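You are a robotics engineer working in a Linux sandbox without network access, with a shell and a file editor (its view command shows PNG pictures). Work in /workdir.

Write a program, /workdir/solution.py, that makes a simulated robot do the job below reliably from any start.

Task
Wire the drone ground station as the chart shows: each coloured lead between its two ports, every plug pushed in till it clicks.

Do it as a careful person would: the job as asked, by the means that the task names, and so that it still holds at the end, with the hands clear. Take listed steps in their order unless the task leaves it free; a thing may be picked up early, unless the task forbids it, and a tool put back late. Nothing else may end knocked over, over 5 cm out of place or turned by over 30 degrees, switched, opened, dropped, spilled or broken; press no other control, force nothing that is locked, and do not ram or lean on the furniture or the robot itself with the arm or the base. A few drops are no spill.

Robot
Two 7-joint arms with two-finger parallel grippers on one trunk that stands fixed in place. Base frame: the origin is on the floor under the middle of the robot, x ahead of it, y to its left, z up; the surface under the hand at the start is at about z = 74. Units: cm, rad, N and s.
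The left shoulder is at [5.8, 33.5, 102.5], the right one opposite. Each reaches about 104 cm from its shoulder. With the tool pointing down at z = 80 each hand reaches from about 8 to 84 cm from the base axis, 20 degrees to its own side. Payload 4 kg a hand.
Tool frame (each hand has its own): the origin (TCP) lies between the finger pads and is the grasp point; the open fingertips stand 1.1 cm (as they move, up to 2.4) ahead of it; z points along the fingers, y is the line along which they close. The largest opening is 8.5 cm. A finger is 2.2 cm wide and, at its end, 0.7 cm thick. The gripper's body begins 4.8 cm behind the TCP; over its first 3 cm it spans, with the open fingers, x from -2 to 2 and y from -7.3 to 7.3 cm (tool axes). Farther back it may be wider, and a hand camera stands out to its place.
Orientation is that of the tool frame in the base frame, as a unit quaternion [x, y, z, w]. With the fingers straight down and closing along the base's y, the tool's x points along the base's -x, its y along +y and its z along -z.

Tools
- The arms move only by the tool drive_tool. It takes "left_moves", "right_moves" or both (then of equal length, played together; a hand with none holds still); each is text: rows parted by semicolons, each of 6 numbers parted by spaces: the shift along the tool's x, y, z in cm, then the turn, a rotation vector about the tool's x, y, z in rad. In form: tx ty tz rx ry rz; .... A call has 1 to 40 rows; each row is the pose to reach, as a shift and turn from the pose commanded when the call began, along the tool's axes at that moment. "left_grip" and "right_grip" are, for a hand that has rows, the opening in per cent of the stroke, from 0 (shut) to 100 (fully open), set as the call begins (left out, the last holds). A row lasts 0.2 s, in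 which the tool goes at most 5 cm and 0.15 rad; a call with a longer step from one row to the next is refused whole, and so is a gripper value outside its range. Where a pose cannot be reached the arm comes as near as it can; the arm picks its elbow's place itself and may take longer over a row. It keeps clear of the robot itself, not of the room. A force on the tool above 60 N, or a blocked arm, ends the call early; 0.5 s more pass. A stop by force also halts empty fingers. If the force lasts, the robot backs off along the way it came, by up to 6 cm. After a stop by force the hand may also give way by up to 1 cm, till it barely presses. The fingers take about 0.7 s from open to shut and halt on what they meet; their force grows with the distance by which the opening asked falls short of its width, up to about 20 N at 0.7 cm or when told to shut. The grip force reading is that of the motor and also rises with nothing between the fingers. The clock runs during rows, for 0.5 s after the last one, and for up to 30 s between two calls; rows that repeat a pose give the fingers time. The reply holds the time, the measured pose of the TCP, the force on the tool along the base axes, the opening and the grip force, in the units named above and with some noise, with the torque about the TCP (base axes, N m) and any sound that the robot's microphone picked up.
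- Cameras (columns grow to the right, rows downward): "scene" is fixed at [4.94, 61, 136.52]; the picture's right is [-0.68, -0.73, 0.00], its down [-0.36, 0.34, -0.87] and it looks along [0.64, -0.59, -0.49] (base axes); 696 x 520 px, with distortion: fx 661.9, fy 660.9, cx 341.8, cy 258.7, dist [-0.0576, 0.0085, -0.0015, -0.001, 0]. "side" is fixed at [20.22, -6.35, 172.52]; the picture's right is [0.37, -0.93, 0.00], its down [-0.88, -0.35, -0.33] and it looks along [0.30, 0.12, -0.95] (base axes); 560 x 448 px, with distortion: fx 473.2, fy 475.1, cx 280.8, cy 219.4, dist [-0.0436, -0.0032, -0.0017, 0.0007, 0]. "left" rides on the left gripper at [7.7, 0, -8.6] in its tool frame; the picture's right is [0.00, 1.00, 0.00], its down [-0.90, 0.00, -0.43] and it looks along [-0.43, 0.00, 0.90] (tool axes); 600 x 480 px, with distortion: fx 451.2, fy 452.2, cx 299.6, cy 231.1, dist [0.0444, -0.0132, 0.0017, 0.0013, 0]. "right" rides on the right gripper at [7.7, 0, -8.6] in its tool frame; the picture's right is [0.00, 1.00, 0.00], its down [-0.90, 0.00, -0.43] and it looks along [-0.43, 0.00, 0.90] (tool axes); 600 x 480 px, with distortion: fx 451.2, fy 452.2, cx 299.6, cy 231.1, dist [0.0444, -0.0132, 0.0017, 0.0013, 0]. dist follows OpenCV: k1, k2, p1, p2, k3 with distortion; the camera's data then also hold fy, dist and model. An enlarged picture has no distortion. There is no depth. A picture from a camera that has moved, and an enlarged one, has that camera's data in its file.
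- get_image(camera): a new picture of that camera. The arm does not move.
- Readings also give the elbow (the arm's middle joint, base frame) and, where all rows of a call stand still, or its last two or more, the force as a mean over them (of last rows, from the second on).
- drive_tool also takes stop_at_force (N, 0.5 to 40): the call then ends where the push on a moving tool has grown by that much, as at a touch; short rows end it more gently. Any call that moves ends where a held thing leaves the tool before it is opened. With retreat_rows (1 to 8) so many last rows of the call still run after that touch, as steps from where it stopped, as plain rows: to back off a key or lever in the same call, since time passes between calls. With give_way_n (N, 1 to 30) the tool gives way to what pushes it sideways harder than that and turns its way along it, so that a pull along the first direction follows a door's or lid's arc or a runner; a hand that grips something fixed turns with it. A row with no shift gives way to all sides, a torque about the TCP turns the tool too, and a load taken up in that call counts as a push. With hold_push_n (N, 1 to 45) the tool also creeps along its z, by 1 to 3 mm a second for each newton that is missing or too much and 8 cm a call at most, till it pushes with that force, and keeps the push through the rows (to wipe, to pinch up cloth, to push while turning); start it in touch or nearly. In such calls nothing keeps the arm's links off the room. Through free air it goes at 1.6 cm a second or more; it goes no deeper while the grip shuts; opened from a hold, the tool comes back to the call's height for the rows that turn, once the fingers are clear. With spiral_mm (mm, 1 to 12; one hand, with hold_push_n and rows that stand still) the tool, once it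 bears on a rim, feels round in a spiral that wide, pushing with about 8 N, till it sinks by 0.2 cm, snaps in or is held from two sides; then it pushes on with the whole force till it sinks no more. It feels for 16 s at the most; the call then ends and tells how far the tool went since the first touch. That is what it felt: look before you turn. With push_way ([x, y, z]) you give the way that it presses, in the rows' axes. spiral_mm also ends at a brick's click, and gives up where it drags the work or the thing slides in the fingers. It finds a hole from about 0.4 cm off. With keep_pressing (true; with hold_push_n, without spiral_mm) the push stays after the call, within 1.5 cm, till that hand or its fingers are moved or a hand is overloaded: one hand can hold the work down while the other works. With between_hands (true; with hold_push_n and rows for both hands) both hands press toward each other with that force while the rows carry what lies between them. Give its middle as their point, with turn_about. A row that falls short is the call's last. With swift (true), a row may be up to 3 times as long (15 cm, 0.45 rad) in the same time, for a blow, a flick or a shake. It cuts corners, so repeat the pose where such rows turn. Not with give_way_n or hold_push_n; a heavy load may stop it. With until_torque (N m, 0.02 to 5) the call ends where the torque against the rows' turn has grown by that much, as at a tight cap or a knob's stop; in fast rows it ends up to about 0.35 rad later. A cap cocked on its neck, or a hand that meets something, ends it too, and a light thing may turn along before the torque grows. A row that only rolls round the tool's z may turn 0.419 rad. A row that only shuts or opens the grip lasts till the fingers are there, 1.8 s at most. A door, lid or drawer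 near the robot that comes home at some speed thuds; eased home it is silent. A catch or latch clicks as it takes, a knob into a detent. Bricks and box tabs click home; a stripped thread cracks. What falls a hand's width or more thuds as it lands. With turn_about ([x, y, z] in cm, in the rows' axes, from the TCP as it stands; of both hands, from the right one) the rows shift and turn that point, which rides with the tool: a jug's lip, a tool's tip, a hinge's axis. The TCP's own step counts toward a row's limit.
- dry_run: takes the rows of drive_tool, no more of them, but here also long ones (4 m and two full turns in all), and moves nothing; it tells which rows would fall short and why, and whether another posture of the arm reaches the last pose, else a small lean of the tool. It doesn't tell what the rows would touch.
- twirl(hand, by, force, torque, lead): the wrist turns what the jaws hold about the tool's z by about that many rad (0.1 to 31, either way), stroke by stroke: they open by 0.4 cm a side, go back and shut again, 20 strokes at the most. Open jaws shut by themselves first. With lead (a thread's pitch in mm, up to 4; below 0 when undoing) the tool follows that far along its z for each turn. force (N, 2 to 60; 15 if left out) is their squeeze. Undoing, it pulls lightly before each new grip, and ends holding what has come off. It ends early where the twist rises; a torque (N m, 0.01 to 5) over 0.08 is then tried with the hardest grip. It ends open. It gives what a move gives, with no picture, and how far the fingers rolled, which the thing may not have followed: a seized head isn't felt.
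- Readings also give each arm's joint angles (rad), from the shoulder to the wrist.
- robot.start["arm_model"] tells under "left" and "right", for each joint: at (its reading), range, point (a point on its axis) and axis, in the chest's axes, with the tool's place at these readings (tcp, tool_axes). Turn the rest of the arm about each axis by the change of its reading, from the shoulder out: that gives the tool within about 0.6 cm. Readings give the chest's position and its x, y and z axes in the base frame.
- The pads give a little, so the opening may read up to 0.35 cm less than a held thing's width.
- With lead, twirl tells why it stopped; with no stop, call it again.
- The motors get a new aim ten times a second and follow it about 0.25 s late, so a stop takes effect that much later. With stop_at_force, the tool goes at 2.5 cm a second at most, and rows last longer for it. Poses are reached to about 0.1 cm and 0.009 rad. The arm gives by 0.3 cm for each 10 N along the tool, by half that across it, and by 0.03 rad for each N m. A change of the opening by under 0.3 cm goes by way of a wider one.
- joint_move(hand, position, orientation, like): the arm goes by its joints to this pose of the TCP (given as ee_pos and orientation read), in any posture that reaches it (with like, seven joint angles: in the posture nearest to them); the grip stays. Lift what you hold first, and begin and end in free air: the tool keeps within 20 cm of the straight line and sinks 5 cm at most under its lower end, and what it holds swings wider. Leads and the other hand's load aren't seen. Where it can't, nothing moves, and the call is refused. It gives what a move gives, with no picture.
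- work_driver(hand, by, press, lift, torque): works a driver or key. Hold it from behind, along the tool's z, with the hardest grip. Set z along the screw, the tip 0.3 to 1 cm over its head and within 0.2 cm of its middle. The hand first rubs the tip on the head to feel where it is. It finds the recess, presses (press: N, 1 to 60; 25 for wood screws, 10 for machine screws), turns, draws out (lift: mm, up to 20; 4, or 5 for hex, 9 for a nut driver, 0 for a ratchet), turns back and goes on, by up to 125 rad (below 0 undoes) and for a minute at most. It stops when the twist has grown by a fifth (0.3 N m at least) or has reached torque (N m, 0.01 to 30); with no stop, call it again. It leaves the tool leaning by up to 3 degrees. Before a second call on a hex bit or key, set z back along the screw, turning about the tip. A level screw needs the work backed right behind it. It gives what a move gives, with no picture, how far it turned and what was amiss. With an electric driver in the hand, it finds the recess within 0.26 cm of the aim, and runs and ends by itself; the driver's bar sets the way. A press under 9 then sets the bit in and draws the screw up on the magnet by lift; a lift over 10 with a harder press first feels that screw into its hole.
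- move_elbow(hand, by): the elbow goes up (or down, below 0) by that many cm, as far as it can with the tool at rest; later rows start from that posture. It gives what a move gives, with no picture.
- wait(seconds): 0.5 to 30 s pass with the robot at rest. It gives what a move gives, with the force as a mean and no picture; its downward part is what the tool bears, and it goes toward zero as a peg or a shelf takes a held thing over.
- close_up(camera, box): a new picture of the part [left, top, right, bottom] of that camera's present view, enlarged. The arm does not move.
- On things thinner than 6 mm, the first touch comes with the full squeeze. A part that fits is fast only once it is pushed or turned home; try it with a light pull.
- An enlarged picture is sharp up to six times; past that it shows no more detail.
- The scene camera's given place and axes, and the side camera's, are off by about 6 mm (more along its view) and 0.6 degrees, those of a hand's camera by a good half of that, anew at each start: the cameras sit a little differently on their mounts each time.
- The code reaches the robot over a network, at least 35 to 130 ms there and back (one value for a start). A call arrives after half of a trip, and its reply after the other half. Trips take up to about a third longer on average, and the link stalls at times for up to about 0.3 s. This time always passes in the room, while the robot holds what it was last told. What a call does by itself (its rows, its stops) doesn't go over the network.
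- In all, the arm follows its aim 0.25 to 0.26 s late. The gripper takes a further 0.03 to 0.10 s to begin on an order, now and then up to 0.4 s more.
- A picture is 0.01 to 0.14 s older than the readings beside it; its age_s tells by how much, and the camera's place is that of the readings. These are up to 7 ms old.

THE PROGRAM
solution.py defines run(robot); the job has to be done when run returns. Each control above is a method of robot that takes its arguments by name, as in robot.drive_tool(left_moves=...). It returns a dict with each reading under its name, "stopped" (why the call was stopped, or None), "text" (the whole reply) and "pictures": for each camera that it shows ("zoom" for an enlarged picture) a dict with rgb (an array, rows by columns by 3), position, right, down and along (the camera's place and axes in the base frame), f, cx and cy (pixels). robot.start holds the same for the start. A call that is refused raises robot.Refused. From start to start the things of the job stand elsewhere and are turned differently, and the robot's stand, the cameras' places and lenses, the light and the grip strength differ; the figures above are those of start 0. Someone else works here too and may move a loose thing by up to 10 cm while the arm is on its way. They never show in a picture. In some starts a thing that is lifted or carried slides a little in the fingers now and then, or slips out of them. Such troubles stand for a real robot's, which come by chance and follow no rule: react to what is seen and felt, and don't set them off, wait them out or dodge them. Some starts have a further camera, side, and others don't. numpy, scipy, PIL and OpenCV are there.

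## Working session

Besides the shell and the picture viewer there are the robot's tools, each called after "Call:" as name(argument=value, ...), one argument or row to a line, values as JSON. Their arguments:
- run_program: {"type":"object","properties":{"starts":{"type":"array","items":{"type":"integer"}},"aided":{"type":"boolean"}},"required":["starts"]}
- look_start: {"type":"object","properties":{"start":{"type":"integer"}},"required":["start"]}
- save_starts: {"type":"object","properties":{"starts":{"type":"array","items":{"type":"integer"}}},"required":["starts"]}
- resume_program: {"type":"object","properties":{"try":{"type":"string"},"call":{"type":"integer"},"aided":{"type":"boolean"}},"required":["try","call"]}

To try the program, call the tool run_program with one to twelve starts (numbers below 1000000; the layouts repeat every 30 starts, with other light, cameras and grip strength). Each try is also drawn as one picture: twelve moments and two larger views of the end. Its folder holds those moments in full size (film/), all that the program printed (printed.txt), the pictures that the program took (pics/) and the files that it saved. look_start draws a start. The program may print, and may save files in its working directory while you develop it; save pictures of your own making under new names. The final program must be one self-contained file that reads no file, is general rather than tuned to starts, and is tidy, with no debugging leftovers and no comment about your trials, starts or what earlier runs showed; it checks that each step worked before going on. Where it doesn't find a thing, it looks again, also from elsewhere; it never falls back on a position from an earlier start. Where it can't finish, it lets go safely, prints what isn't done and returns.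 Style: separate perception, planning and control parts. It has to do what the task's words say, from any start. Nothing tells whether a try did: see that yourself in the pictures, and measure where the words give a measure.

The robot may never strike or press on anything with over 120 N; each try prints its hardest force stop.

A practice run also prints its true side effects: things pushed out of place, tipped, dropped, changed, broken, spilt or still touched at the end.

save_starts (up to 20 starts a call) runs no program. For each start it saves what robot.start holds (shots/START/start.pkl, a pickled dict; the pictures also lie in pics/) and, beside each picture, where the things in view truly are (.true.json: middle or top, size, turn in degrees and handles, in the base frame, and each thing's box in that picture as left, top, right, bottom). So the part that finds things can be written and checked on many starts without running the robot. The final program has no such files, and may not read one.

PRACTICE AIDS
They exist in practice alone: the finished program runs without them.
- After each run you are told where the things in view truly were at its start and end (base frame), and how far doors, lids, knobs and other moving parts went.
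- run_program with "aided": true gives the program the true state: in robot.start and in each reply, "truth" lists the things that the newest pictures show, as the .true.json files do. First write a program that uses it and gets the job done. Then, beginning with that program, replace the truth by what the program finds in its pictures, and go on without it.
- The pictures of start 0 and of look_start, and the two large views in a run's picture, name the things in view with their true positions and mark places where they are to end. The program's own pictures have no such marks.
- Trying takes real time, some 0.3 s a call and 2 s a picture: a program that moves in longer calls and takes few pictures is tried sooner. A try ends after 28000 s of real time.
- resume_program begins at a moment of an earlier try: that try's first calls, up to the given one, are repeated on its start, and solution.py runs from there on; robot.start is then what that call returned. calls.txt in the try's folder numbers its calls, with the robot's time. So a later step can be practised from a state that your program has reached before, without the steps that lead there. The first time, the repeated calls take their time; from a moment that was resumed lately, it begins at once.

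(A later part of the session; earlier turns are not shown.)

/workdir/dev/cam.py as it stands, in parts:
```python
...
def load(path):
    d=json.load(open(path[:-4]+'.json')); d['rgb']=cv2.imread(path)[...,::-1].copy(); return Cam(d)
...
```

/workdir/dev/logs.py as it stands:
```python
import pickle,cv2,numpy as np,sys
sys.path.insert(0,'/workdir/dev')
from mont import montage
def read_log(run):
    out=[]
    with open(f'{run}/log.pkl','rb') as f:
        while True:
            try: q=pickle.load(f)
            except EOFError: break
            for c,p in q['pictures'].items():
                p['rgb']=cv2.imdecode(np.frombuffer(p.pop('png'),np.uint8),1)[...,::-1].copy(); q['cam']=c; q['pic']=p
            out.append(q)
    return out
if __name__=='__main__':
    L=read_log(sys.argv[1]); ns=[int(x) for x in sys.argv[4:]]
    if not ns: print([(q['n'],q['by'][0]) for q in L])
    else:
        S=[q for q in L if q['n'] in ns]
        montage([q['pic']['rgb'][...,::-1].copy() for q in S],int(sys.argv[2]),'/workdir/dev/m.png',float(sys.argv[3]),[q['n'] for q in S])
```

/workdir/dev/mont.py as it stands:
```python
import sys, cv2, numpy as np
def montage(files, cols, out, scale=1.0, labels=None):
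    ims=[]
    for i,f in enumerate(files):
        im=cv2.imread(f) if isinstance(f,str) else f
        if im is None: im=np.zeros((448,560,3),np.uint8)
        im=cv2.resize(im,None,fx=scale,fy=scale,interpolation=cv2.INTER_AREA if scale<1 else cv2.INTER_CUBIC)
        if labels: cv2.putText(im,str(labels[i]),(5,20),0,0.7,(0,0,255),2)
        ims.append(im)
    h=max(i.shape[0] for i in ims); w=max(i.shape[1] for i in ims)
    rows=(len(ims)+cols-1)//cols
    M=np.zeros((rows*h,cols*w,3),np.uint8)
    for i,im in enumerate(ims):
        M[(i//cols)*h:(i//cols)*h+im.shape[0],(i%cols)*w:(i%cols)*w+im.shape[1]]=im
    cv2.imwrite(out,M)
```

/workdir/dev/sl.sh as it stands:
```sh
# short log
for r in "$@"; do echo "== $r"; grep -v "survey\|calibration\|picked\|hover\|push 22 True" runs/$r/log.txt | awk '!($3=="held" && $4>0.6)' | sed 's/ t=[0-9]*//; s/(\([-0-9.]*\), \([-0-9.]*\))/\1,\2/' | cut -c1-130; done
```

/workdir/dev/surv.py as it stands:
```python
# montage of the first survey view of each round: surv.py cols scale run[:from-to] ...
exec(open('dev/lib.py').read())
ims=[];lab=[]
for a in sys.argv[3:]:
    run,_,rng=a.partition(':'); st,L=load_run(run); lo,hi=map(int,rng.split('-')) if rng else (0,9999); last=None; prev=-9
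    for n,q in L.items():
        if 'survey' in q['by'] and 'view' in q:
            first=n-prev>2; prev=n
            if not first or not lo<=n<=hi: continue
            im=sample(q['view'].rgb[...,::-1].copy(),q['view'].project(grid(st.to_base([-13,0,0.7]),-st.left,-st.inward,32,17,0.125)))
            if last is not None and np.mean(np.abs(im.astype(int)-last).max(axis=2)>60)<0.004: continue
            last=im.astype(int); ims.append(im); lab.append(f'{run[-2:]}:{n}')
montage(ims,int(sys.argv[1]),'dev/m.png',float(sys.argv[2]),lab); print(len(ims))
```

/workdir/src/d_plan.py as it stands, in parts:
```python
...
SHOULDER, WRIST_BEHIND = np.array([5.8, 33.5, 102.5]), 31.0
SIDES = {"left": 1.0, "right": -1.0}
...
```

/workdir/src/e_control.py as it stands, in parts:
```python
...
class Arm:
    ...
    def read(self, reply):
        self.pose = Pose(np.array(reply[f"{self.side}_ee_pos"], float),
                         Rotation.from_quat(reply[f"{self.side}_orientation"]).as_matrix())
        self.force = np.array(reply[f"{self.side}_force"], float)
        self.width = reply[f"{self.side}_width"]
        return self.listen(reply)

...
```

View /workdir/dev/m.png

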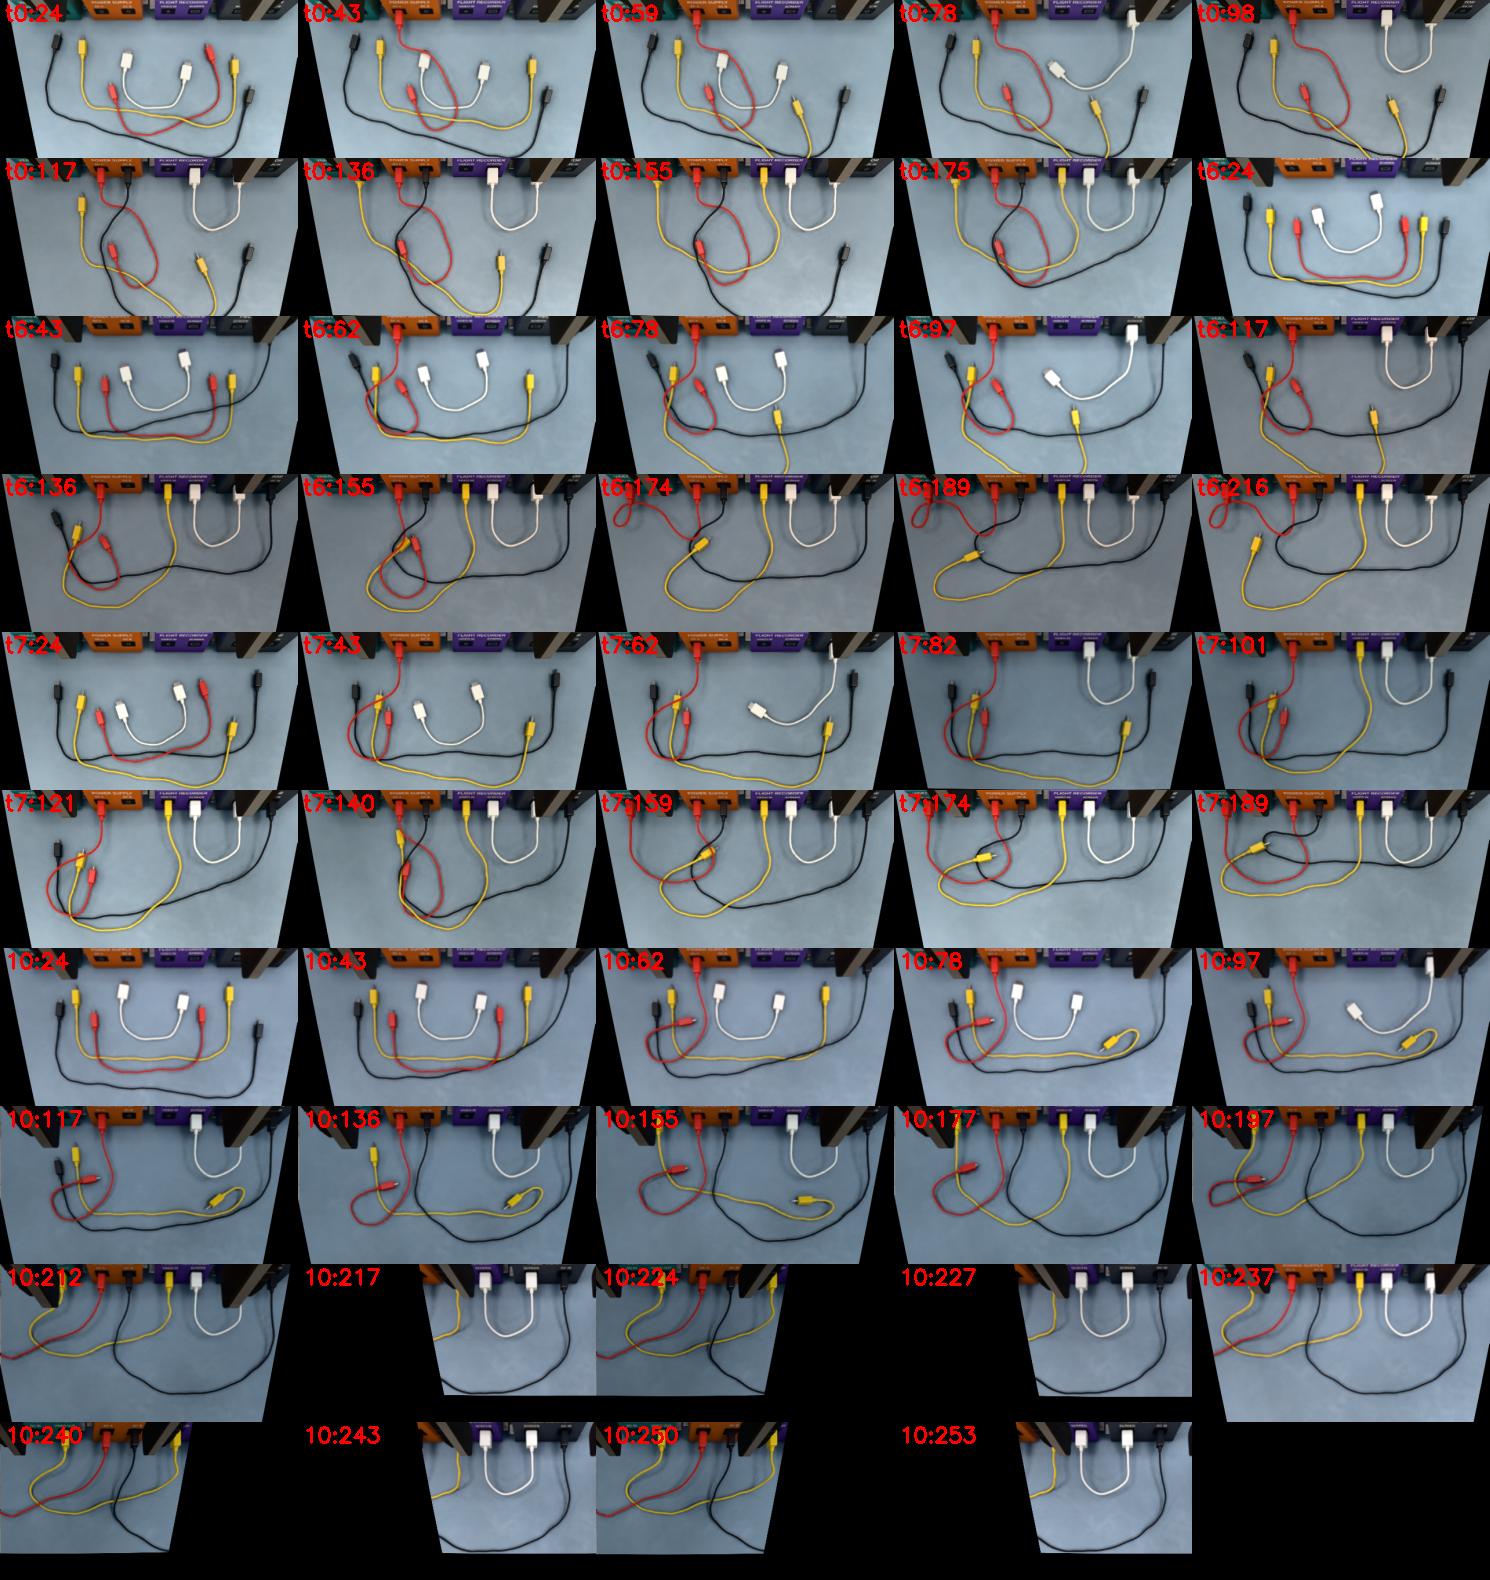

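```bash
cd /workdir && sh dev/sl.sh 012_start3 012_start9 012_start11; sed -n '73,86p' runs/012_start4/trace.txt | cut -c1-420; python3 dev/surv.py 5 0.58 012_start3 012_start9 012_start11
```

```text
== 012_start3
#28 take y -9.3,-17.0,7 s0.91 ->4 right 0.2,-0.15 SET ASIDE cost 0.53 cl [0.0, 0.0]
#34 lay down [-21.   -9.    0.7]
#44 take w -4.4,-7.7,1 s0.85 ->6 right 0.45,-0.15  cost 0.30 cl [0.0, 0.0]
#75 take y -13.2,15.8,2 s0.91 ->1 left 0.0,-0.9  cost 2.46 cl [0.1, 0.0]
#97 take b -13.4,21.3,-4 s0.91 ->3 right 0.2,-0.15  cost 1.00 cl [0.0, 0.0]
#117 take r -8.3,-8.6,-59 s0.92 ->0 left 0.2,-0.15  cost 1.85 cl [0.0, 0.0]
#199 take w -8.3,-3.4,31 s0.91 ->5 left 0.0,-0.15 SET ASIDE cost 4.40 cl [0.0, 0.0]
#205 lay down [-14.   -3.    0.6]
#245 take y -17.9,-7.3,-25 s0.91 ->4 left 0.2,-0.15  cost 4.09 cl [0.1, 0.1]
#277 take b -16.7,-21.5,-4 s0.91 ->7 right 0.35,-0.15  cost 1.54 cl [0.0, 0.0]
#296 take r -5.5,-6.9,-34 s0.74 z1.1 ->2 right 0.2,-0.15  cost 4.60 cl [0.5, 1.1]
#304 lay down [-15.    3.    0.7]
#314 take r -14.9,3.0,-9 s0.91 ->2 right 0.2,-0.15  cost 0.21 cl [0.0, 0.0]
#353 take w -13.0,-2.7,52 s0.88 z1.1 ->5 right 0.0,4 DRAW OUT cost 3.82 cl [0.0, 0.0]
#358 lay down [-11.  -10.    0.6]
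#360 drawn None [-0.9 -0.6 -0.3] 0.39
#368 take w -12.8,-10.3,29 s0.87 z1.0 ->5 right 0.2,-0.55  cost 1.78 cl [0.5, 0.9]
#386 check {0: 0.15, 1: 0.2, 2: 0.2, 3: -0.05, 4: 0.2, 5: -0.05, 6: -0.1, 7: 0.25} [(0, 0.92, 0.15, True), (1, 0.91, 0.2, True), (
== 012_start9
#28 take r -5.8,-11.2,8 s0.91 ->2 right 0.2,-0.15  cost 0.11 cl [0.0, 0.0]
#48 take y -15.2,-16.4,-8 s0.91 ->4 left 0.2,-0.15 SET ASIDE cost 0.58 cl [0.1, 0.0]
#54 lay down [-19.  -10.    0.7]
#64 take w -10.6,-6.5,-14 s0.87 ->6 left 0.45,-0.15  cost 0.44 cl [0.0, 0.0]
#83 take w -10.9,-3.5,43 s0.89 ->5 left 0.2,-0.15  cost 0.07 cl [0.0, 0.0]
#102 take y -19.2,-10.0,7 s0.91 ->4 left 0.2,-0.15  cost 0.05 cl [0.0, 0.0]
#123 take y -10.2,16.3,-15 s0.91 ->1 left 0.45,-0.15  cost 3.34 cl [0.1, 0.3]
#142 take b -17.5,20.3,5 s0.91 ->3 left 0.2,-0.15  cost 1.47 cl [0.4, 0.9]
#169 take r -9.9,12.4,-46 s0.91 ->0 left 0.2,-0.15  cost 1.15 cl [0.0, 0.0]
#189 take b -13.8,-22.5,6 s0.91 ->7 left 0.45,-0.15  cost 1.49 cl [0.0, 0.0]
#207 check {0: 0.1, 1: 0.1, 2: 0.15, 3: 0.35, 4: 0.15, 5: -0.0, 6: -0.05, 7: 0.2} [(0, 0.92, 0.1, True), (1, 0.91, 0.1, True), (2,
== 012_start11
#28 take r -7.0,-11.2,10 s0.91 ->2 right 0.2,-0.15  cost 0.15 cl [0.0, 0.0]
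#47 take y -8.7,16.1,-13 s0.91 ->1 right 0.2,-0.15  cost 0.50 cl [0.0, 0.0]
#66 take b -3.9,-21.2,8 s0.91 ->7 right 0.45,-0.15  cost 0.30 cl [0.0, 0.0]
#88 take w -6.6,-1.7,7 s0.87 ->6 right 0.45,-0.15  cost 0.30 cl [0.0, 0.0]
#107 take b -10.3,21.3,9 s0.91 ->3 right 0.2,-0.15  cost 1.24 cl [0.0, 0.0]
#114 held 0.58 [-0.02 -0.    0.01] [-0.    0.06 -0.  ] [0.8 0.2 0.3]
#127 take r -10.4,5.6,63 s0.91 ->0 left 0.2,-0.15  cost 0.08 cl [0.0, 0.0]
#146 take y -8.3,-7.4,28 s0.92 ->4 left 0.2,-0.15  cost 0.06 cl [0.0, 0.0]
#165 take w -11.4,0.3,64 s0.88 ->5 left 0.2,-0.15  cost 0.09 cl [0.0, 0.0]
#182 check {0: 0.15, 1: 0.15, 2: -0.05, 3: -0.05, 4: 0.15, 5: 0.05, 6: 0.3, 7: 0.2} [(0, 0.92, 0.15, True), (1, 0.91, 0.15, True),
73 get_image l []
74 dry_run l ['every row is in reach']
75 [218] 133.9 drive l {} [59.9, -5.06, 79.67] F [0.3, 0.3, -0.4] w 2.07 j [1.4, 1.4, 1.5, 1.5, -1.4, 1.0, -3.1] []
76 [219] 134.7 drive l {} [59.92, -5.04, 79.63] F [0.6, -0.2, -0.4] w 2.07 j [1.4, 1.4, 1.5, 1.5, -1.4, 1.0, -3.1] []
77 [233] 145.3 drive l {'hold_push_n': 22, 'spiral_mm': 5, 'push_way': [-0.91, 0.0, 0.42]} [60.93, -5.13, 79.69] F [-6.8, 0.6, -0.1] w 2.07 j [1.3, 1.4, 1.5, 1.4, -1.4, 1.1, -3.1] ['left hand out of reach, approached as far as the arm can: row 3 (row 3: joint 7 at its end (1 is at the shoulder); short by 0.0 cm and 0.0 rad)', 'the left tool went since the first touch: [0.12, -0.04, 0.03]']
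78 [236] 146.5 drive l {} [59.36, -4.96, 79.6] F [0.7, -0.6, -0.8] w 2.07 j [1.4, 1.5, 1.6, 1.5, -1.5, 1.2, -3.0] []
79 [239] 148.1 drive l {} [55.39, -4.9, 80.53] F [0.5, 0.5, -1.3] w 2.07 j [1.5, 1.5, 1.6, 1.6, -1.5, 1.2, -3.0] []
80 get_image l []
81 dry_run l ['every row is in reach']
82 [244] 149.9 drive l {} [60.29, -4.91, 79.71] F [-0.6, 0.2, -0.6] w 2.07 j [1.3, 1.5, 1.6, 1.4, -1.5, 1.2, -3.1] []
83 [245] 150.7 drive l {} [60.02, -4.99, 79.57] F [0.8, 0.5, 0.0] w 2.07 j [1.4, 1.5, 1.6, 1.4, -1.5, 1.2, -3.1] []
84 [257] 160.2 drive l {'hold_push_n': 28, 'spiral_mm': 5, 'push_way': [-0.92, 0.0, 0.4]} [60.99, -5.11, 79.69] F [-9.2, 1.3, 1.6] w 2.07 j [1.3, 1.5, 1.6, 1.4, -1.5, 1.2, -3.1] ['left hand out of reach, approached as far as the arm can: row 3 (row 3: joint 7 at its end (1 is at the shoulder); short by 0.0 cm and 0.0 rad)', 'the left tool went since the first touch: [0.17, -0.02, 0.04]']
85 [259] 161.4 drive l {} [59.48, -4.71, 79.5] F [-1.0, -0.2, 0.7] w 2.07 j [1.4, 1.5, 1.6, 1.5, -1.5, 1.2, -3.0] []
86 dry_run l ['every row is in reach']
31
```

View /workdir/dev/m.png

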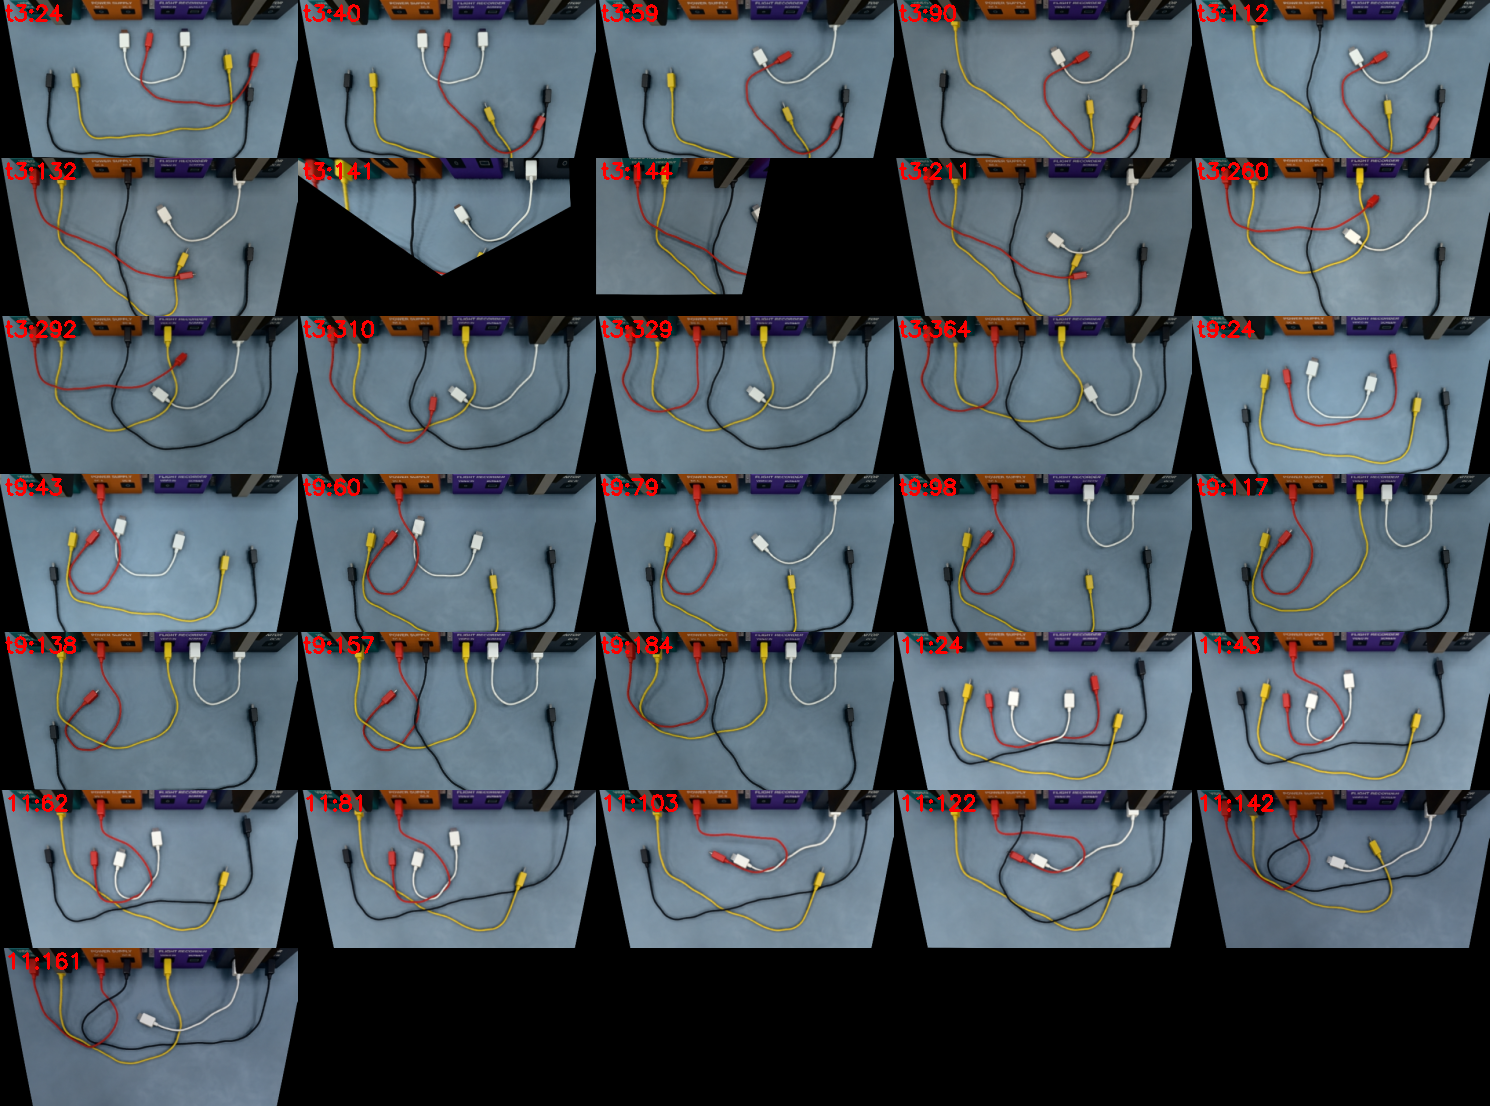

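```bash
cd /workdir && python3 - <<'E'
import pickle,numpy as np
s=pickle.load(open('shots/4/start.pkl','rb'))
for side in ('left','right'):
    m=s['arm_model'][side]
    print(side, {k:v for k,v in m.items() if k!='joints'} if isinstance(m,dict) else '')
    for j in (m['joints'] if isinstance(m,dict) and 'joints' in m else []): print('  ',j)
E
grep " drive l" runs/012_start4/trace.txt | awk 'NR<=48' | sed 's/\[[0-9]*\] //; s/drive l {.*} //; s/F \[[^]]*\] w [0-9.]* //' | cut -c1-170
```

```text
left {'at': [0.18117, 0.26651, 0.52691, 1.38021, -0.13299, 1.52996, -2.80597], 'range': [[-3.05433, 3.05433], [-2.19911, 2.19911], [-3.05433, 3.05433], [0.03491, 2.53073], [-3.05433, 3.05433], [-2.04204, 2.04204], [-3.05433, 3.05433]], 'point': [[6.0, 33.0, -12.84], [6.1, 33.53, 0.0], [11.66, 33.16, 20.29], [17.32, 31.56, 40.51], [37.19, 37.82, 39.57], [47.19, 41.29, 39.14], [47.19, 41.28, 22.39]], 'axis': [[0.0, 0.0, -1.0], [0.1803, 0.9836, 0.0], [0.2591, -0.0475, 0.9647], [-0.3214, 0.9376, 0.1325], [0.9434, 0.3292, -0.0408], [-0.3294, 0.9442, 0.0], [0.0001, 0.0, -1.0]], 'slides': [False, False, False, False, False, False, False], 'tcp': [47.19, 41.28, 8.19], 'tool_axes': [[-1.0, -0.0001, -0.0001], [-0.0001, 1.0, 0.0], [0.0001, 0.0, -1.0]]}
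right {'at': [0.36006, 0.40701, -0.35709, 1.18909, 0.13858, 1.56853, 2.45114], 'range': [[-3.05433, 3.05433], [-2.19911, 2.19911], [-3.05433, 3.05433], [0.03491, 2.53073], [-3.05433, 3.05433], [-2.04204, 2.04204], [-3.05433, 3.05433]], 'point': [[6.0, -33.0, -12.84], [6.19, -33.5, 0.0], [14.21, -31.16, 19.32], [21.6, -27.74, 38.73], [37.26, -13.98, 38.77], [45.42, -7.22, 38.75], [45.41, -7.2, 22.01]], 'axis': [[0.0, 0.0, 1.0], [-0.3524, 0.9358, 0.0], [-0.3704, -0.1395, -0.9183], [-0.6306, 0.7636, 0.1384], [-0.7709, -0.637, 0.0021], [-0.637, 0.7709, 0.0002], [-0.0001, -0.0004, 1.0]], 'slides': [False, False, False, False, False, False, False], 'tcp': [45.41, -7.19, 7.8], 'tool_axes': [[-1.0, -0.0001, -0.0001], [-0.0001, 1.0, 0.0004], [0.0001, 0.0004, -1.0]]}
2 8.4 [37.96, 3.8, 111.76] j [1.5, 0.8, 1.9, 1.3, -0.9, 2.0, -3.1] []
4 11.3 [55.02, 23.46, 88.74] j [1.2, 1.2, 1.8, 2.0, -1.3, 1.2, -2.8] []
6 13.4 [58.51, 25.92, 94.23] j [0.8, 1.0, 1.5, 1.4, -1.0, 1.6, -2.5] []
8 15.3 [54.29, 13.87, 87.35] j [1.4, 1.2, 1.6, 2.0, -1.5, 1.1, -2.4] []
10 17.5 [57.56, 16.87, 92.47] j [1.0, 1.0, 1.5, 1.6, -1.1, 1.4, -2.1] []
12 21.1 [29.96, 62.13, 107.99] j [0.2, 0.5, 1.6, 1.6, -0.5, 1.6, -1.6] []
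24 42.3 [47.59, 12.0, 109.04] j [1.1, 0.8, 1.6, 1.1, -0.9, 2.1, -2.9] []
27 51.8 [50.87, 0.32, 85.61] j [1.4, 1.2, 1.6, 1.6, -1.3, 1.4, -2.8] []
30 57.8 [50.85, 0.32, 85.52] j [1.4, 1.2, 1.6, 1.6, -1.3, 1.4, -2.8] []
31 59.2 [52.02, 0.28, 79.78] j [1.4, 1.3, 1.5, 1.6, -1.4, 1.3, -2.8] []
32 61.4 [52.63, 0.26, 76.69] j [1.3, 1.3, 1.5, 1.6, -1.4, 1.3, -2.8] []
33 62.8 [52.62, 0.22, 76.69] j [1.3, 1.3, 1.5, 1.6, -1.4, 1.3, -2.8] []
34 63.8 [52.21, 0.26, 79.12] j [1.4, 1.3, 1.5, 1.6, -1.4, 1.3, -2.8] []
35 69.0 [53.33, 22.8, 80.3] j [1.0, 1.2, 1.5, 1.9, -1.4, 1.2, -2.2] []
38 71.0 [60.34, 22.5, 79.48] j [0.9, 1.2, 1.4, 1.7, -1.4, 1.2, -2.4] []
39 71.8 [60.35, 22.65, 79.5] j [0.9, 1.2, 1.4, 1.7, -1.4, 1.2, -2.4] []
40 75.9 [61.96, 22.63, 79.62] j [0.9, 1.2, 1.4, 1.6, -1.3, 1.3, -2.4] ['the left tool went since the first touch: [0.76, 0.03, 0.1]', 'heard: snap', 'stopped in row 3 (le
41 77.1 [61.96, 22.63, 79.62] j [0.9, 1.2, 1.4, 1.6, -1.3, 1.3, -2.4] []
42 79.0 [60.72, 22.73, 93.45] j [0.9, 1.0, 1.6, 1.5, -1.1, 1.5, -2.5] []
43 81.0 [47.32, 12.4, 109.65] j [1.1, 0.8, 1.6, 1.1, -0.8, 2.0, -2.9] []
48 90.4 [49.91, -4.03, 84.66] j [1.6, 1.3, 1.7, 1.7, -1.4, 1.2, -3.0] []
51 95.9 [52.57, -3.88, 85.46] j [1.4, 1.3, 1.6, 1.4, -1.3, 1.5, -3.1] []
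52 97.3 [53.61, -3.94, 79.82] j [1.4, 1.4, 1.6, 1.5, -1.4, 1.4, -3.0] []
53 99.5 [54.64, -3.63, 76.66] j [1.3, 1.4, 1.5, 1.4, -1.4, 1.3, -3.0] []
54 100.9 [54.67, -3.68, 76.68] j [1.3, 1.4, 1.5, 1.4, -1.4, 1.3, -3.0] []
55 101.9 [54.15, -3.72, 79.03] j [1.3, 1.4, 1.6, 1.4, -1.4, 1.4, -3.0] []
57 104.6 [43.65, 3.24, 80.2] j [1.5, 1.3, 1.6, 1.9, -1.4, 1.3, -2.8] []
58 106.8 [44.35, 3.26, 76.73] j [1.5, 1.4, 1.6, 1.9, -1.5, 1.3, -2.7] []
59 107.9 [44.44, 3.2, 76.73] j [1.5, 1.4, 1.6, 1.9, -1.5, 1.3, -2.7] []
60 109.7 [43.08, 3.4, 90.55] j [1.6, 1.2, 1.8, 1.8, -1.2, 1.5, -2.8] []
61 111.7 [47.87, 12.2, 109.25] j [1.0, 0.8, 1.6, 1.1, -0.9, 2.0, -2.9] []
64 119.4 [46.52, 6.29, 84.84] j [1.6, 1.1, 1.6, 2.1, -1.5, 1.0, -2.2] []
67 123.7 [46.66, 6.37, 84.78] j [1.6, 1.1, 1.6, 2.1, -1.5, 1.0, -2.2] []
68 125.1 [48.86, 5.74, 79.6] j [1.5, 1.2, 1.4, 2.1, -1.7, 1.0, -2.1] []
69 127.3 [50.42, 5.35, 76.72] j [1.4, 1.2, 1.4, 2.1, -1.8, 1.0, -2.1] []
70 128.7 [50.41, 5.36, 76.71] j [1.4, 1.3, 1.4, 2.1, -1.8, 1.0, -2.1] []
71 129.7 [49.38, 5.87, 78.92] j [1.5, 1.2, 1.4, 2.1, -1.7, 1.0, -2.1] []
72 132.1 [55.06, -5.01, 80.71] j [1.5, 1.3, 1.5, 1.6, -1.4, 1.0, -3.0] []
75 133.9 [59.9, -5.06, 79.67] j [1.4, 1.4, 1.5, 1.5, -1.4, 1.0, -3.1] []
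76 134.7 [59.92, -5.04, 79.63] j [1.4, 1.4, 1.5, 1.5, -1.4, 1.0, -3.1] []
77 145.3 [60.93, -5.13, 79.69] j [1.3, 1.4, 1.5, 1.4, -1.4, 1.1, -3.1] ['left hand out of reach, approached as far as the arm can: row 3 (row 3: joint 7 at its end (1 is 
78 146.5 [59.36, -4.96, 79.6] j [1.4, 1.5, 1.6, 1.5, -1.5, 1.2, -3.0] []
79 148.1 [55.39, -4.9, 80.53] j [1.5, 1.5, 1.6, 1.6, -1.5, 1.2, -3.0] []
82 149.9 [60.29, -4.91, 79.71] j [1.3, 1.5, 1.6, 1.4, -1.5, 1.2, -3.1] []
83 150.7 [60.02, -4.99, 79.57] j [1.4, 1.5, 1.6, 1.4, -1.5, 1.2, -3.1] []
84 160.2 [60.99, -5.11, 79.69] j [1.3, 1.5, 1.6, 1.4, -1.5, 1.2, -3.1] ['left hand out of reach, approached as far as the arm can: row 3 (row 3: joint 7 at its end (1 is 
85 161.4 [59.48, -4.71, 79.5] j [1.4, 1.5, 1.6, 1.5, -1.5, 1.2, -3.0] []
87 164.5 [49.23, -10.13, 79.53] j [1.6, 1.4, 1.6, 1.8, -1.7, 1.2, -2.3] []
```

```bash
cd /workdir && grep -h "dry_run" runs/012_start*/trace.txt | grep -v "every row" | sed 's/^[0-9]* //; s/[0-9]\+\.[0-9]\+/N/g' | cut -c1-200 | sort | uniq -c | sort -rn | head -20; grep -c "out of reach" runs/012_start*/trace.txt; grep -h "out of reach" runs/012_start*/trace.txt | sed 's/\[[0-9]*\] //; s/F \[[^]]*\] w [0-9.]* //; s/hand out of reach, approached as far as the arm can//' | cut -c1-260 | head -20
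```

```text
     22 dry_run l ['left hand would fall short: row 2, 3, 4, 5 (row 2: joint 6, 7 at its end (1 is at the shoulder); short by N cm and N rad; another posture of the arm reaches the las']
     21 dry_run l ['left hand would fall short: row 2, 3, 4 (row 2: joint 6, 7 at its end (1 is at the shoulder); short by N cm and N rad; another posture of the arm reaches the last p']
     10 dry_run r ['right hand would fall short: row 2, 3, 4, 5, 6 (row 2: joint 1 at its end (1 is at the shoulder); short by N cm and N rad; another posture of the arm reaches the las']
      9 dry_run r ['right hand would fall short: row 2, 3, 4, 5, 6 (row 2: joint 1 at its end (1 is at the shoulder); short by N cm and N rad; another posture of the arm reaches the la']
      8 dry_run l ['left hand would fall short: row 2, 3, 4 (row 2: joint 3, 7 at its end (1 is at the shoulder); short by N cm and N rad; another posture of the arm reaches the last p']
      6 dry_run r ['right hand would fall short: row 2, 3, 4, 5, 6 (row 2: joint 6, 7 at its end (1 is at the shoulder); short by N cm and N rad; another posture of the arm reaches th']
      6 dry_run r ['right hand would fall short: row 2, 3, 4, 5 (row 2: the arm would meet the other arm; short by N cm and N rad; another posture of the arm reaches the last pose)']
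      5 dry_run l ['left hand would fall short: row 2, 3, 4 (row 2: joint 6, 7 at its end (1 is at the shoulder); short by N cm and N rad; another posture of the arm reaches the last ']
      4 dry_run r ['right hand would fall short: row 2, 3, 4, 5, 6 (row 2: joint 1 at its end (1 is at the shoulder); short by N cm and N rad; another posture of the arm reaches the l']
      4 dry_run l ['left hand would fall short: row 4 (row 4: joint 7 at its end (1 is at the shoulder); short by N cm and N rad; another posture of the arm reaches the last pose)']
      4 dry_run l ['left hand would fall short: row 2, 3, 4 (row 2: joint 3, 7 at its end (1 is at the shoulder); short by N cm and N rad; another posture of the arm reaches the last ']
      3 dry_run r ['right hand would fall short: row 2, 3, 4, 5, 6 (row 2: the arm would meet the other arm; short by N cm and N rad; no clear posture reaches the last pose from here;']
      3 dry_run r ['right hand would fall short: row 2, 3, 4 (row 2: the arm would meet the other arm; short by N cm and N rad; no clear posture reaches the last pose from here; it doe']
      3 dry_run r ['right hand would fall short: row 2 (row 2: joint 4 at its end (1 is at the shoulder); short by N cm and N rad; another posture of the arm reaches the last pose)']
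      3 dry_run l ['left hand would fall short: row 3, 4 (row 3: joint 6, 7 at its end (1 is at the shoulder); short by N cm and N rad; another posture of the arm reaches the last pose']
      3 dry_run l ['left hand would fall short: row 2, 3, 4 (row 2: joint 6, 7 at its end (1 is at the shoulder); short by N cm and N rad; another posture of the arm reaches the last po']
      3 dry_run l ['left hand would fall short: row 2, 3, 4 (row 2: joint 3, 7 at its end (1 is at the shoulder); short by N cm and N rad; another posture of the arm reaches the last po']
      3 dry_run l ['left hand would fall short: row 2, 3 (row 2: the arm would meet the other arm; short by N cm and N rad; another posture of the arm reaches the last pose)']
      2 dry_run r ['right hand would fall short: row 2, 3, 4, 5, 6 (row 2: the arm would meet the other arm; short by N cm and N rad; no clear posture reaches the last pose from here; ']
      2 dry_run r ['right hand would fall short: row 2, 3, 4, 5, 6 (row 2: the arm would meet the other arm; short by N cm and N rad; another posture of the arm reaches the last pose)']
runs/012_start0/trace.txt:0
runs/012_start10/trace.txt:0
runs/012_start11/trace.txt:0
runs/012_start3/trace.txt:11
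runs/012_start4/trace.txt:5
runs/012_start5/trace.txt:9
runs/012_start6/trace.txt:0
runs/012_start7/trace.txt:0
runs/012_start8/trace.txt:10
runs/012_start9/trace.txt:2
139 242.6 drive r {'right_grip': 38.82} [35.49, 0.27, 94.53] j [3.1, -0.7, 1.6, 2.1, 1.2, 1.1, 1.6] ['right : row 15 (row 15: joint 1 at its end (1 is at the shoulder); short by 2.2 cm and 0.017 rad)']
140 243.9 drive r {'right_grip': 100.0} [35.46, 0.3, 94.64] j [3.1, -0.7, 1.6, 2.1, 1.2, 1.1, 1.6] ['right : row 1 (row 1: joint 1 at its end (1 is at the shoulder); short by 3.0 cm and 0.122 rad)']
143 251.8 drive l {'left_grip': 100.0} [35.33, 33.55, 98.86] j [3.0, -0.1, 3.1, 1.9, 0.0, 1.2, -3.1] ['left : row 7 (row 7: joint 3, 7 at its end (1 is at the shoulder); short by 2.1 cm and 0.017 rad)']
145 253.0 drive l {'left_grip': 100.0} [35.21, 33.21, 98.87] j [3.0, -0.1, 3.0, 1.9, 0.0, 1.2, -3.1] ['left : row 1 (row 1: joint 3, 7 at its end (1 is at the shoulder); short by 4.4 cm and 0.0 rad)']
147 254.1 drive l {'left_grip': 100.0} [34.64, 32.49, 99.14] j [3.0, -0.1, 3.0, 1.9, 0.0, 1.2, -3.1] ['left : row 1 (row 1: joint 3, 7 at its end (1 is at the shoulder); short by 3.3 cm and 0.017 rad)']
162 265.8 drive l {} [39.81, 9.48, 95.28] j [1.3, 1.3, 2.1, 1.8, -1.2, 2.1, -3.1] ['left : row 3 (row 3: joint 6, 7 at its end (1 is at the shoulder); short by 4.7 cm and 0.0 rad)']
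164 266.7 drive l {} [39.76, 9.61, 96.41] j [1.3, 1.3, 2.1, 1.8, -1.1, 2.1, -3.1] ['left : row 1 (row 1: joint 6, 7 at its end (1 is at the shoulder); short by 3.6 cm and 0.0 rad)']
168 267.6 drive l {} [39.72, 9.74, 97.57] j [1.3, 1.3, 2.2, 1.8, -1.1, 2.0, -3.1] ['left : row 1 (row 1: joint 6, 7 at its end (1 is at the shoulder); short by 2.5 cm and 0.0 rad)']
171 268.5 drive l {} [39.67, 9.89, 98.76] j [1.3, 1.2, 2.2, 1.7, -1.1, 2.1, -3.1] ['left : row 1 (row 1: joint 6, 7 at its end (1 is at the shoulder); short by 1.3 cm and 0.0 rad)']
202 288.8 drive l {'stop_at_force': 5} [40.46, 9.76, 77.12] j [1.4, 1.6, 1.9, 2.0, -1.5, 1.9, -3.1] ['left : row 6 (row 6: joint 7 at its end (1 is at the shoulder); short by 0.3 cm and 0.0 rad)']
340 460.4 drive r {'right_grip': 100.0} [33.49, -3.06, 95.25] j [3.1, -0.9, 1.7, 1.7, 0.7, 1.4, 1.6] ['right : row 13 (row 13: joint 1 at its end (1 is at the shoulder); short by 2.3 cm and 0.017 rad)']
77 145.3 drive l {'hold_push_n': 22, 'spiral_mm': 5, 'push_way': [-0.91, 0.0, 0.42]} [60.93, -5.13, 79.69] j [1.3, 1.4, 1.5, 1.4, -1.4, 1.1, -3.1] ['left : row 3 (row 3: joint 7 at its end (1 is at the shoulder); short by 0.0 cm and 0.0 rad)', 'the left tool w
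84 160.2 drive l {'hold_push_n': 28, 'spiral_mm': 5, 'push_way': [-0.92, 0.0, 0.4]} [60.99, -5.11, 79.69] j [1.3, 1.5, 1.6, 1.4, -1.5, 1.2, -3.1] ['left : row 3 (row 3: joint 7 at its end (1 is at the shoulder); short by 0.0 cm and 0.0 rad)', 'the left tool we
274 488.2 drive l {'left_grip': 100.0} [50.16, 34.78, 98.88] j [3.0, -0.4, 3.1, 1.6, 0.0, 1.2, -3.1] ['left : row 8 (row 8: joint 3, 7 at its end (1 is at the shoulder); short by 2.2 cm and 0.017 rad)']
276 489.1 drive l {'left_grip': 100.0} [50.26, 33.9, 98.87] j [3.0, -0.4, 3.0, 1.6, 0.0, 1.2, -3.1] ['left : row 1 (row 1: joint 3, 7 at its end (1 is at the shoulder); short by 3.6 cm and 0.017 rad)']
278 490.1 drive l {'left_grip': 100.0} [50.7, 33.07, 98.54] j [3.0, -0.4, 3.0, 1.6, 0.0, 1.2, -3.1] ['left : row 1 (row 1: joint 3, 7 at its end (1 is at the shoulder); short by 3.7 cm and 0.035 rad)']
159 271.1 drive l {} [37.59, 27.76, 108.8] j [-3.0, -0.1, -3.0, 1.6, -0.0, 1.5, 3.1] ['left : row 6 (row 6: joint 3, 7 at its end (1 is at the shoulder); short by 2.1 cm and 0.0 rad)']
162 272.1 drive l {} [37.44, 28.08, 108.76] j [-3.0, -0.1, -3.0, 1.6, -0.0, 1.5, 3.1] ['left : row 2 (row 2: joint 3, 7 at its end (1 is at the shoulder); short by 4.0 cm and 0.017 rad)']
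176 277.4 drive l {} [43.86, 26.54, 101.43] j [-3.0, -0.3, -3.1, 1.6, -0.0, 1.4, 3.1] ['left : row 4 (row 4: joint 3, 7 at its end (1 is at the shoulder); short by 0.9 cm and 0.017 rad)']
179 278.4 drive l {} [43.38, 27.35, 101.64] j [-3.0, -0.3, -3.0, 1.6, -0.0, 1.4, 3.1] ['left : row 2 (row 2: joint 3, 7 at its end (1 is at the shoulder); short by 3.8 cm and 0.017 rad)']
```

```bash
cd /workdir && cat > dev/ik.py <<'E'
exec(open('dev/lib.py').read())
UPPER_ARM, FOREARM = 42.1, 31.4
LIM=np.array([3.05,2.2,3.05,2.53,3.05,2.04,3.05])
def fk(q):
    R=Rotation.from_euler('ZYZ',[-q[0],q[1],q[2]]); e=SHOULDER+R.apply([0,0,UPPER_ARM]); R=R*Rotation.from_euler('Y',q[3]); w=e+R.apply([0,0,FOREARM])
    R=R*Rotation.from_euler('ZYZ',q[4:]); return w+R.apply([0,0,31]),R.as_matrix(),e
if __name__=='__main__':
  for k in (0,4,5):
    s=pickle.load(open(f'shots/{k}/start.pkl','rb'))
    for side in SIDES:
        p,R,e=fk(np.array(s[side+'_joint angles'])); print(side,s[side+'_joint angles'],p.round(1),s[side+'_ee_pos'],e.round(1),s[side+'_elbow'],R.round(2).tolist(),s['chest position'])
E
python3 dev/ik.py; for k in $(seq 0 29); do python3 -c "
import pickle;s=pickle.load(open('shots/$k/start.pkl','rb'));print($k,s['chest position'],s['left_joint angles'][6],s['right_joint angles'][6],s['left_ee_pos'],s['right_ee_pos'])"; done | awk 'NR%3==1'
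```

```text
left [-0.283, 0.401, -0.691, 1.532, 0.26, 1.304, 2.704] [ 48.9  25.2 101.9] [48.42, 24.63, 102.32] [ 21.6  38.1 141.3] [20.97, 38.09, 141.68] [[1.0, -0.0, -0.0], [-0.0, -1.0, -0.0], [-0.0, 0.0, -1.0]] [-0.01, 0.0, 102.46]
right [-0.129, 0.555, -0.822, 1.309, 0.4, 1.445, 2.477] [ 52.3  17.2 103.3] [51.67, -16.82, 103.85] [ 27.8  36.4 138.3] [27.3, -36.3, 138.22] [[1.0, -0.0, -0.0], [-0.0, -1.0, 0.0], [-0.0, -0.0, -1.0]] [-0.01, 0.0, 102.46]
left [0.182, 0.267, 0.527, 1.381, -0.133, 1.531, -2.806] [ 46.3  41.8 110.8] [47.18, 41.29, 110.66] [ 16.7  31.5 143.1] [17.34, 31.64, 142.85] [[1.0, -0.0, -0.0], [-0.0, -1.0, -0.0], [-0.0, 0.0, -1.0]] [-0.02, -0.01, 102.48]
right [0.36, 0.407, -0.358, 1.189, 0.138, 1.569, 2.45] [ 45.6   7.6 110.1] [45.41, -7.21, 110.27] [ 21.4  27.6 141.2] [21.63, -27.74, 141.28] [[1.0, 0.0, -0.0], [0.0, -1.0, -0.0], [-0.0, 0.0, -1.0]] [-0.02, -0.01, 102.48]
left [-0.77, 0.682, -1.29, 1.45, 0.654, 1.491, 2.634] [ 52.2  36.8 101.7] [51.2, 36.21, 102.39] [ 24.9  52.  135.2] [24.13, 51.78, 135.32] [[1.0, 0.0, 0.0], [0.0, -1.0, 0.0], [0.0, -0.0, -1.0]] [-0.01, -0.02, 102.48]
right [-0.087, 0.546, -0.764, 1.295, 0.374, 1.44, 2.491] [ 52.5  16.6 103.5] [51.9, -16.16, 103.88] [ 27.6  35.4 138.5] [27.35, -35.72, 138.76] [[1.0, 0.0, 0.0], [0.0, -1.0, 0.0], [0.0, -0.0, -1.0]] [-0.01, -0.02, 102.48]
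0 [-0.01, 0.0, 102.46] 2.704 2.477 [48.42, 24.63, 102.32] [51.67, -16.82, 103.85]
3 [0.0, -0.0, 102.48] -2.71 2.386 [47.98, 40.36, 110.5] [37.43, -3.64, 110.33]
6 [0.01, 0.01, 102.49] 2.719 2.505 [45.81, 29.25, 108.0] [43.81, -13.96, 109.09]
9 [0.01, -0.02, 102.48] 2.503 -2.707 [44.19, 12.7, 109.06] [50.93, -36.57, 101.65]
12 [-0.01, 0.0, 102.5] 2.672 2.435 [48.46, 24.56, 100.9] [44.47, -11.72, 104.52]
15 [-0.01, 0.0, 102.49] 2.63 2.583 [50.55, 19.82, 104.36] [41.74, -19.31, 111.49]
18 [0.01, -0.01, 102.48] 2.625 2.524 [42.48, 17.59, 109.35] [49.6, -22.21, 105.88]
21 [0.0, -0.01, 102.47] 2.723 2.48 [41.46, 19.88, 111.28] [43.04, -16.2, 105.38]
24 [0.0, -0.02, 102.51] 2.457 2.466 [49.48, 22.54, 105.9] [42.23, -18.23, 106.93]
27 [-0.01, -0.01, 102.49] 2.463 2.47 [45.2, 8.51, 106.58] [46.75, -27.69, 103.11]
```

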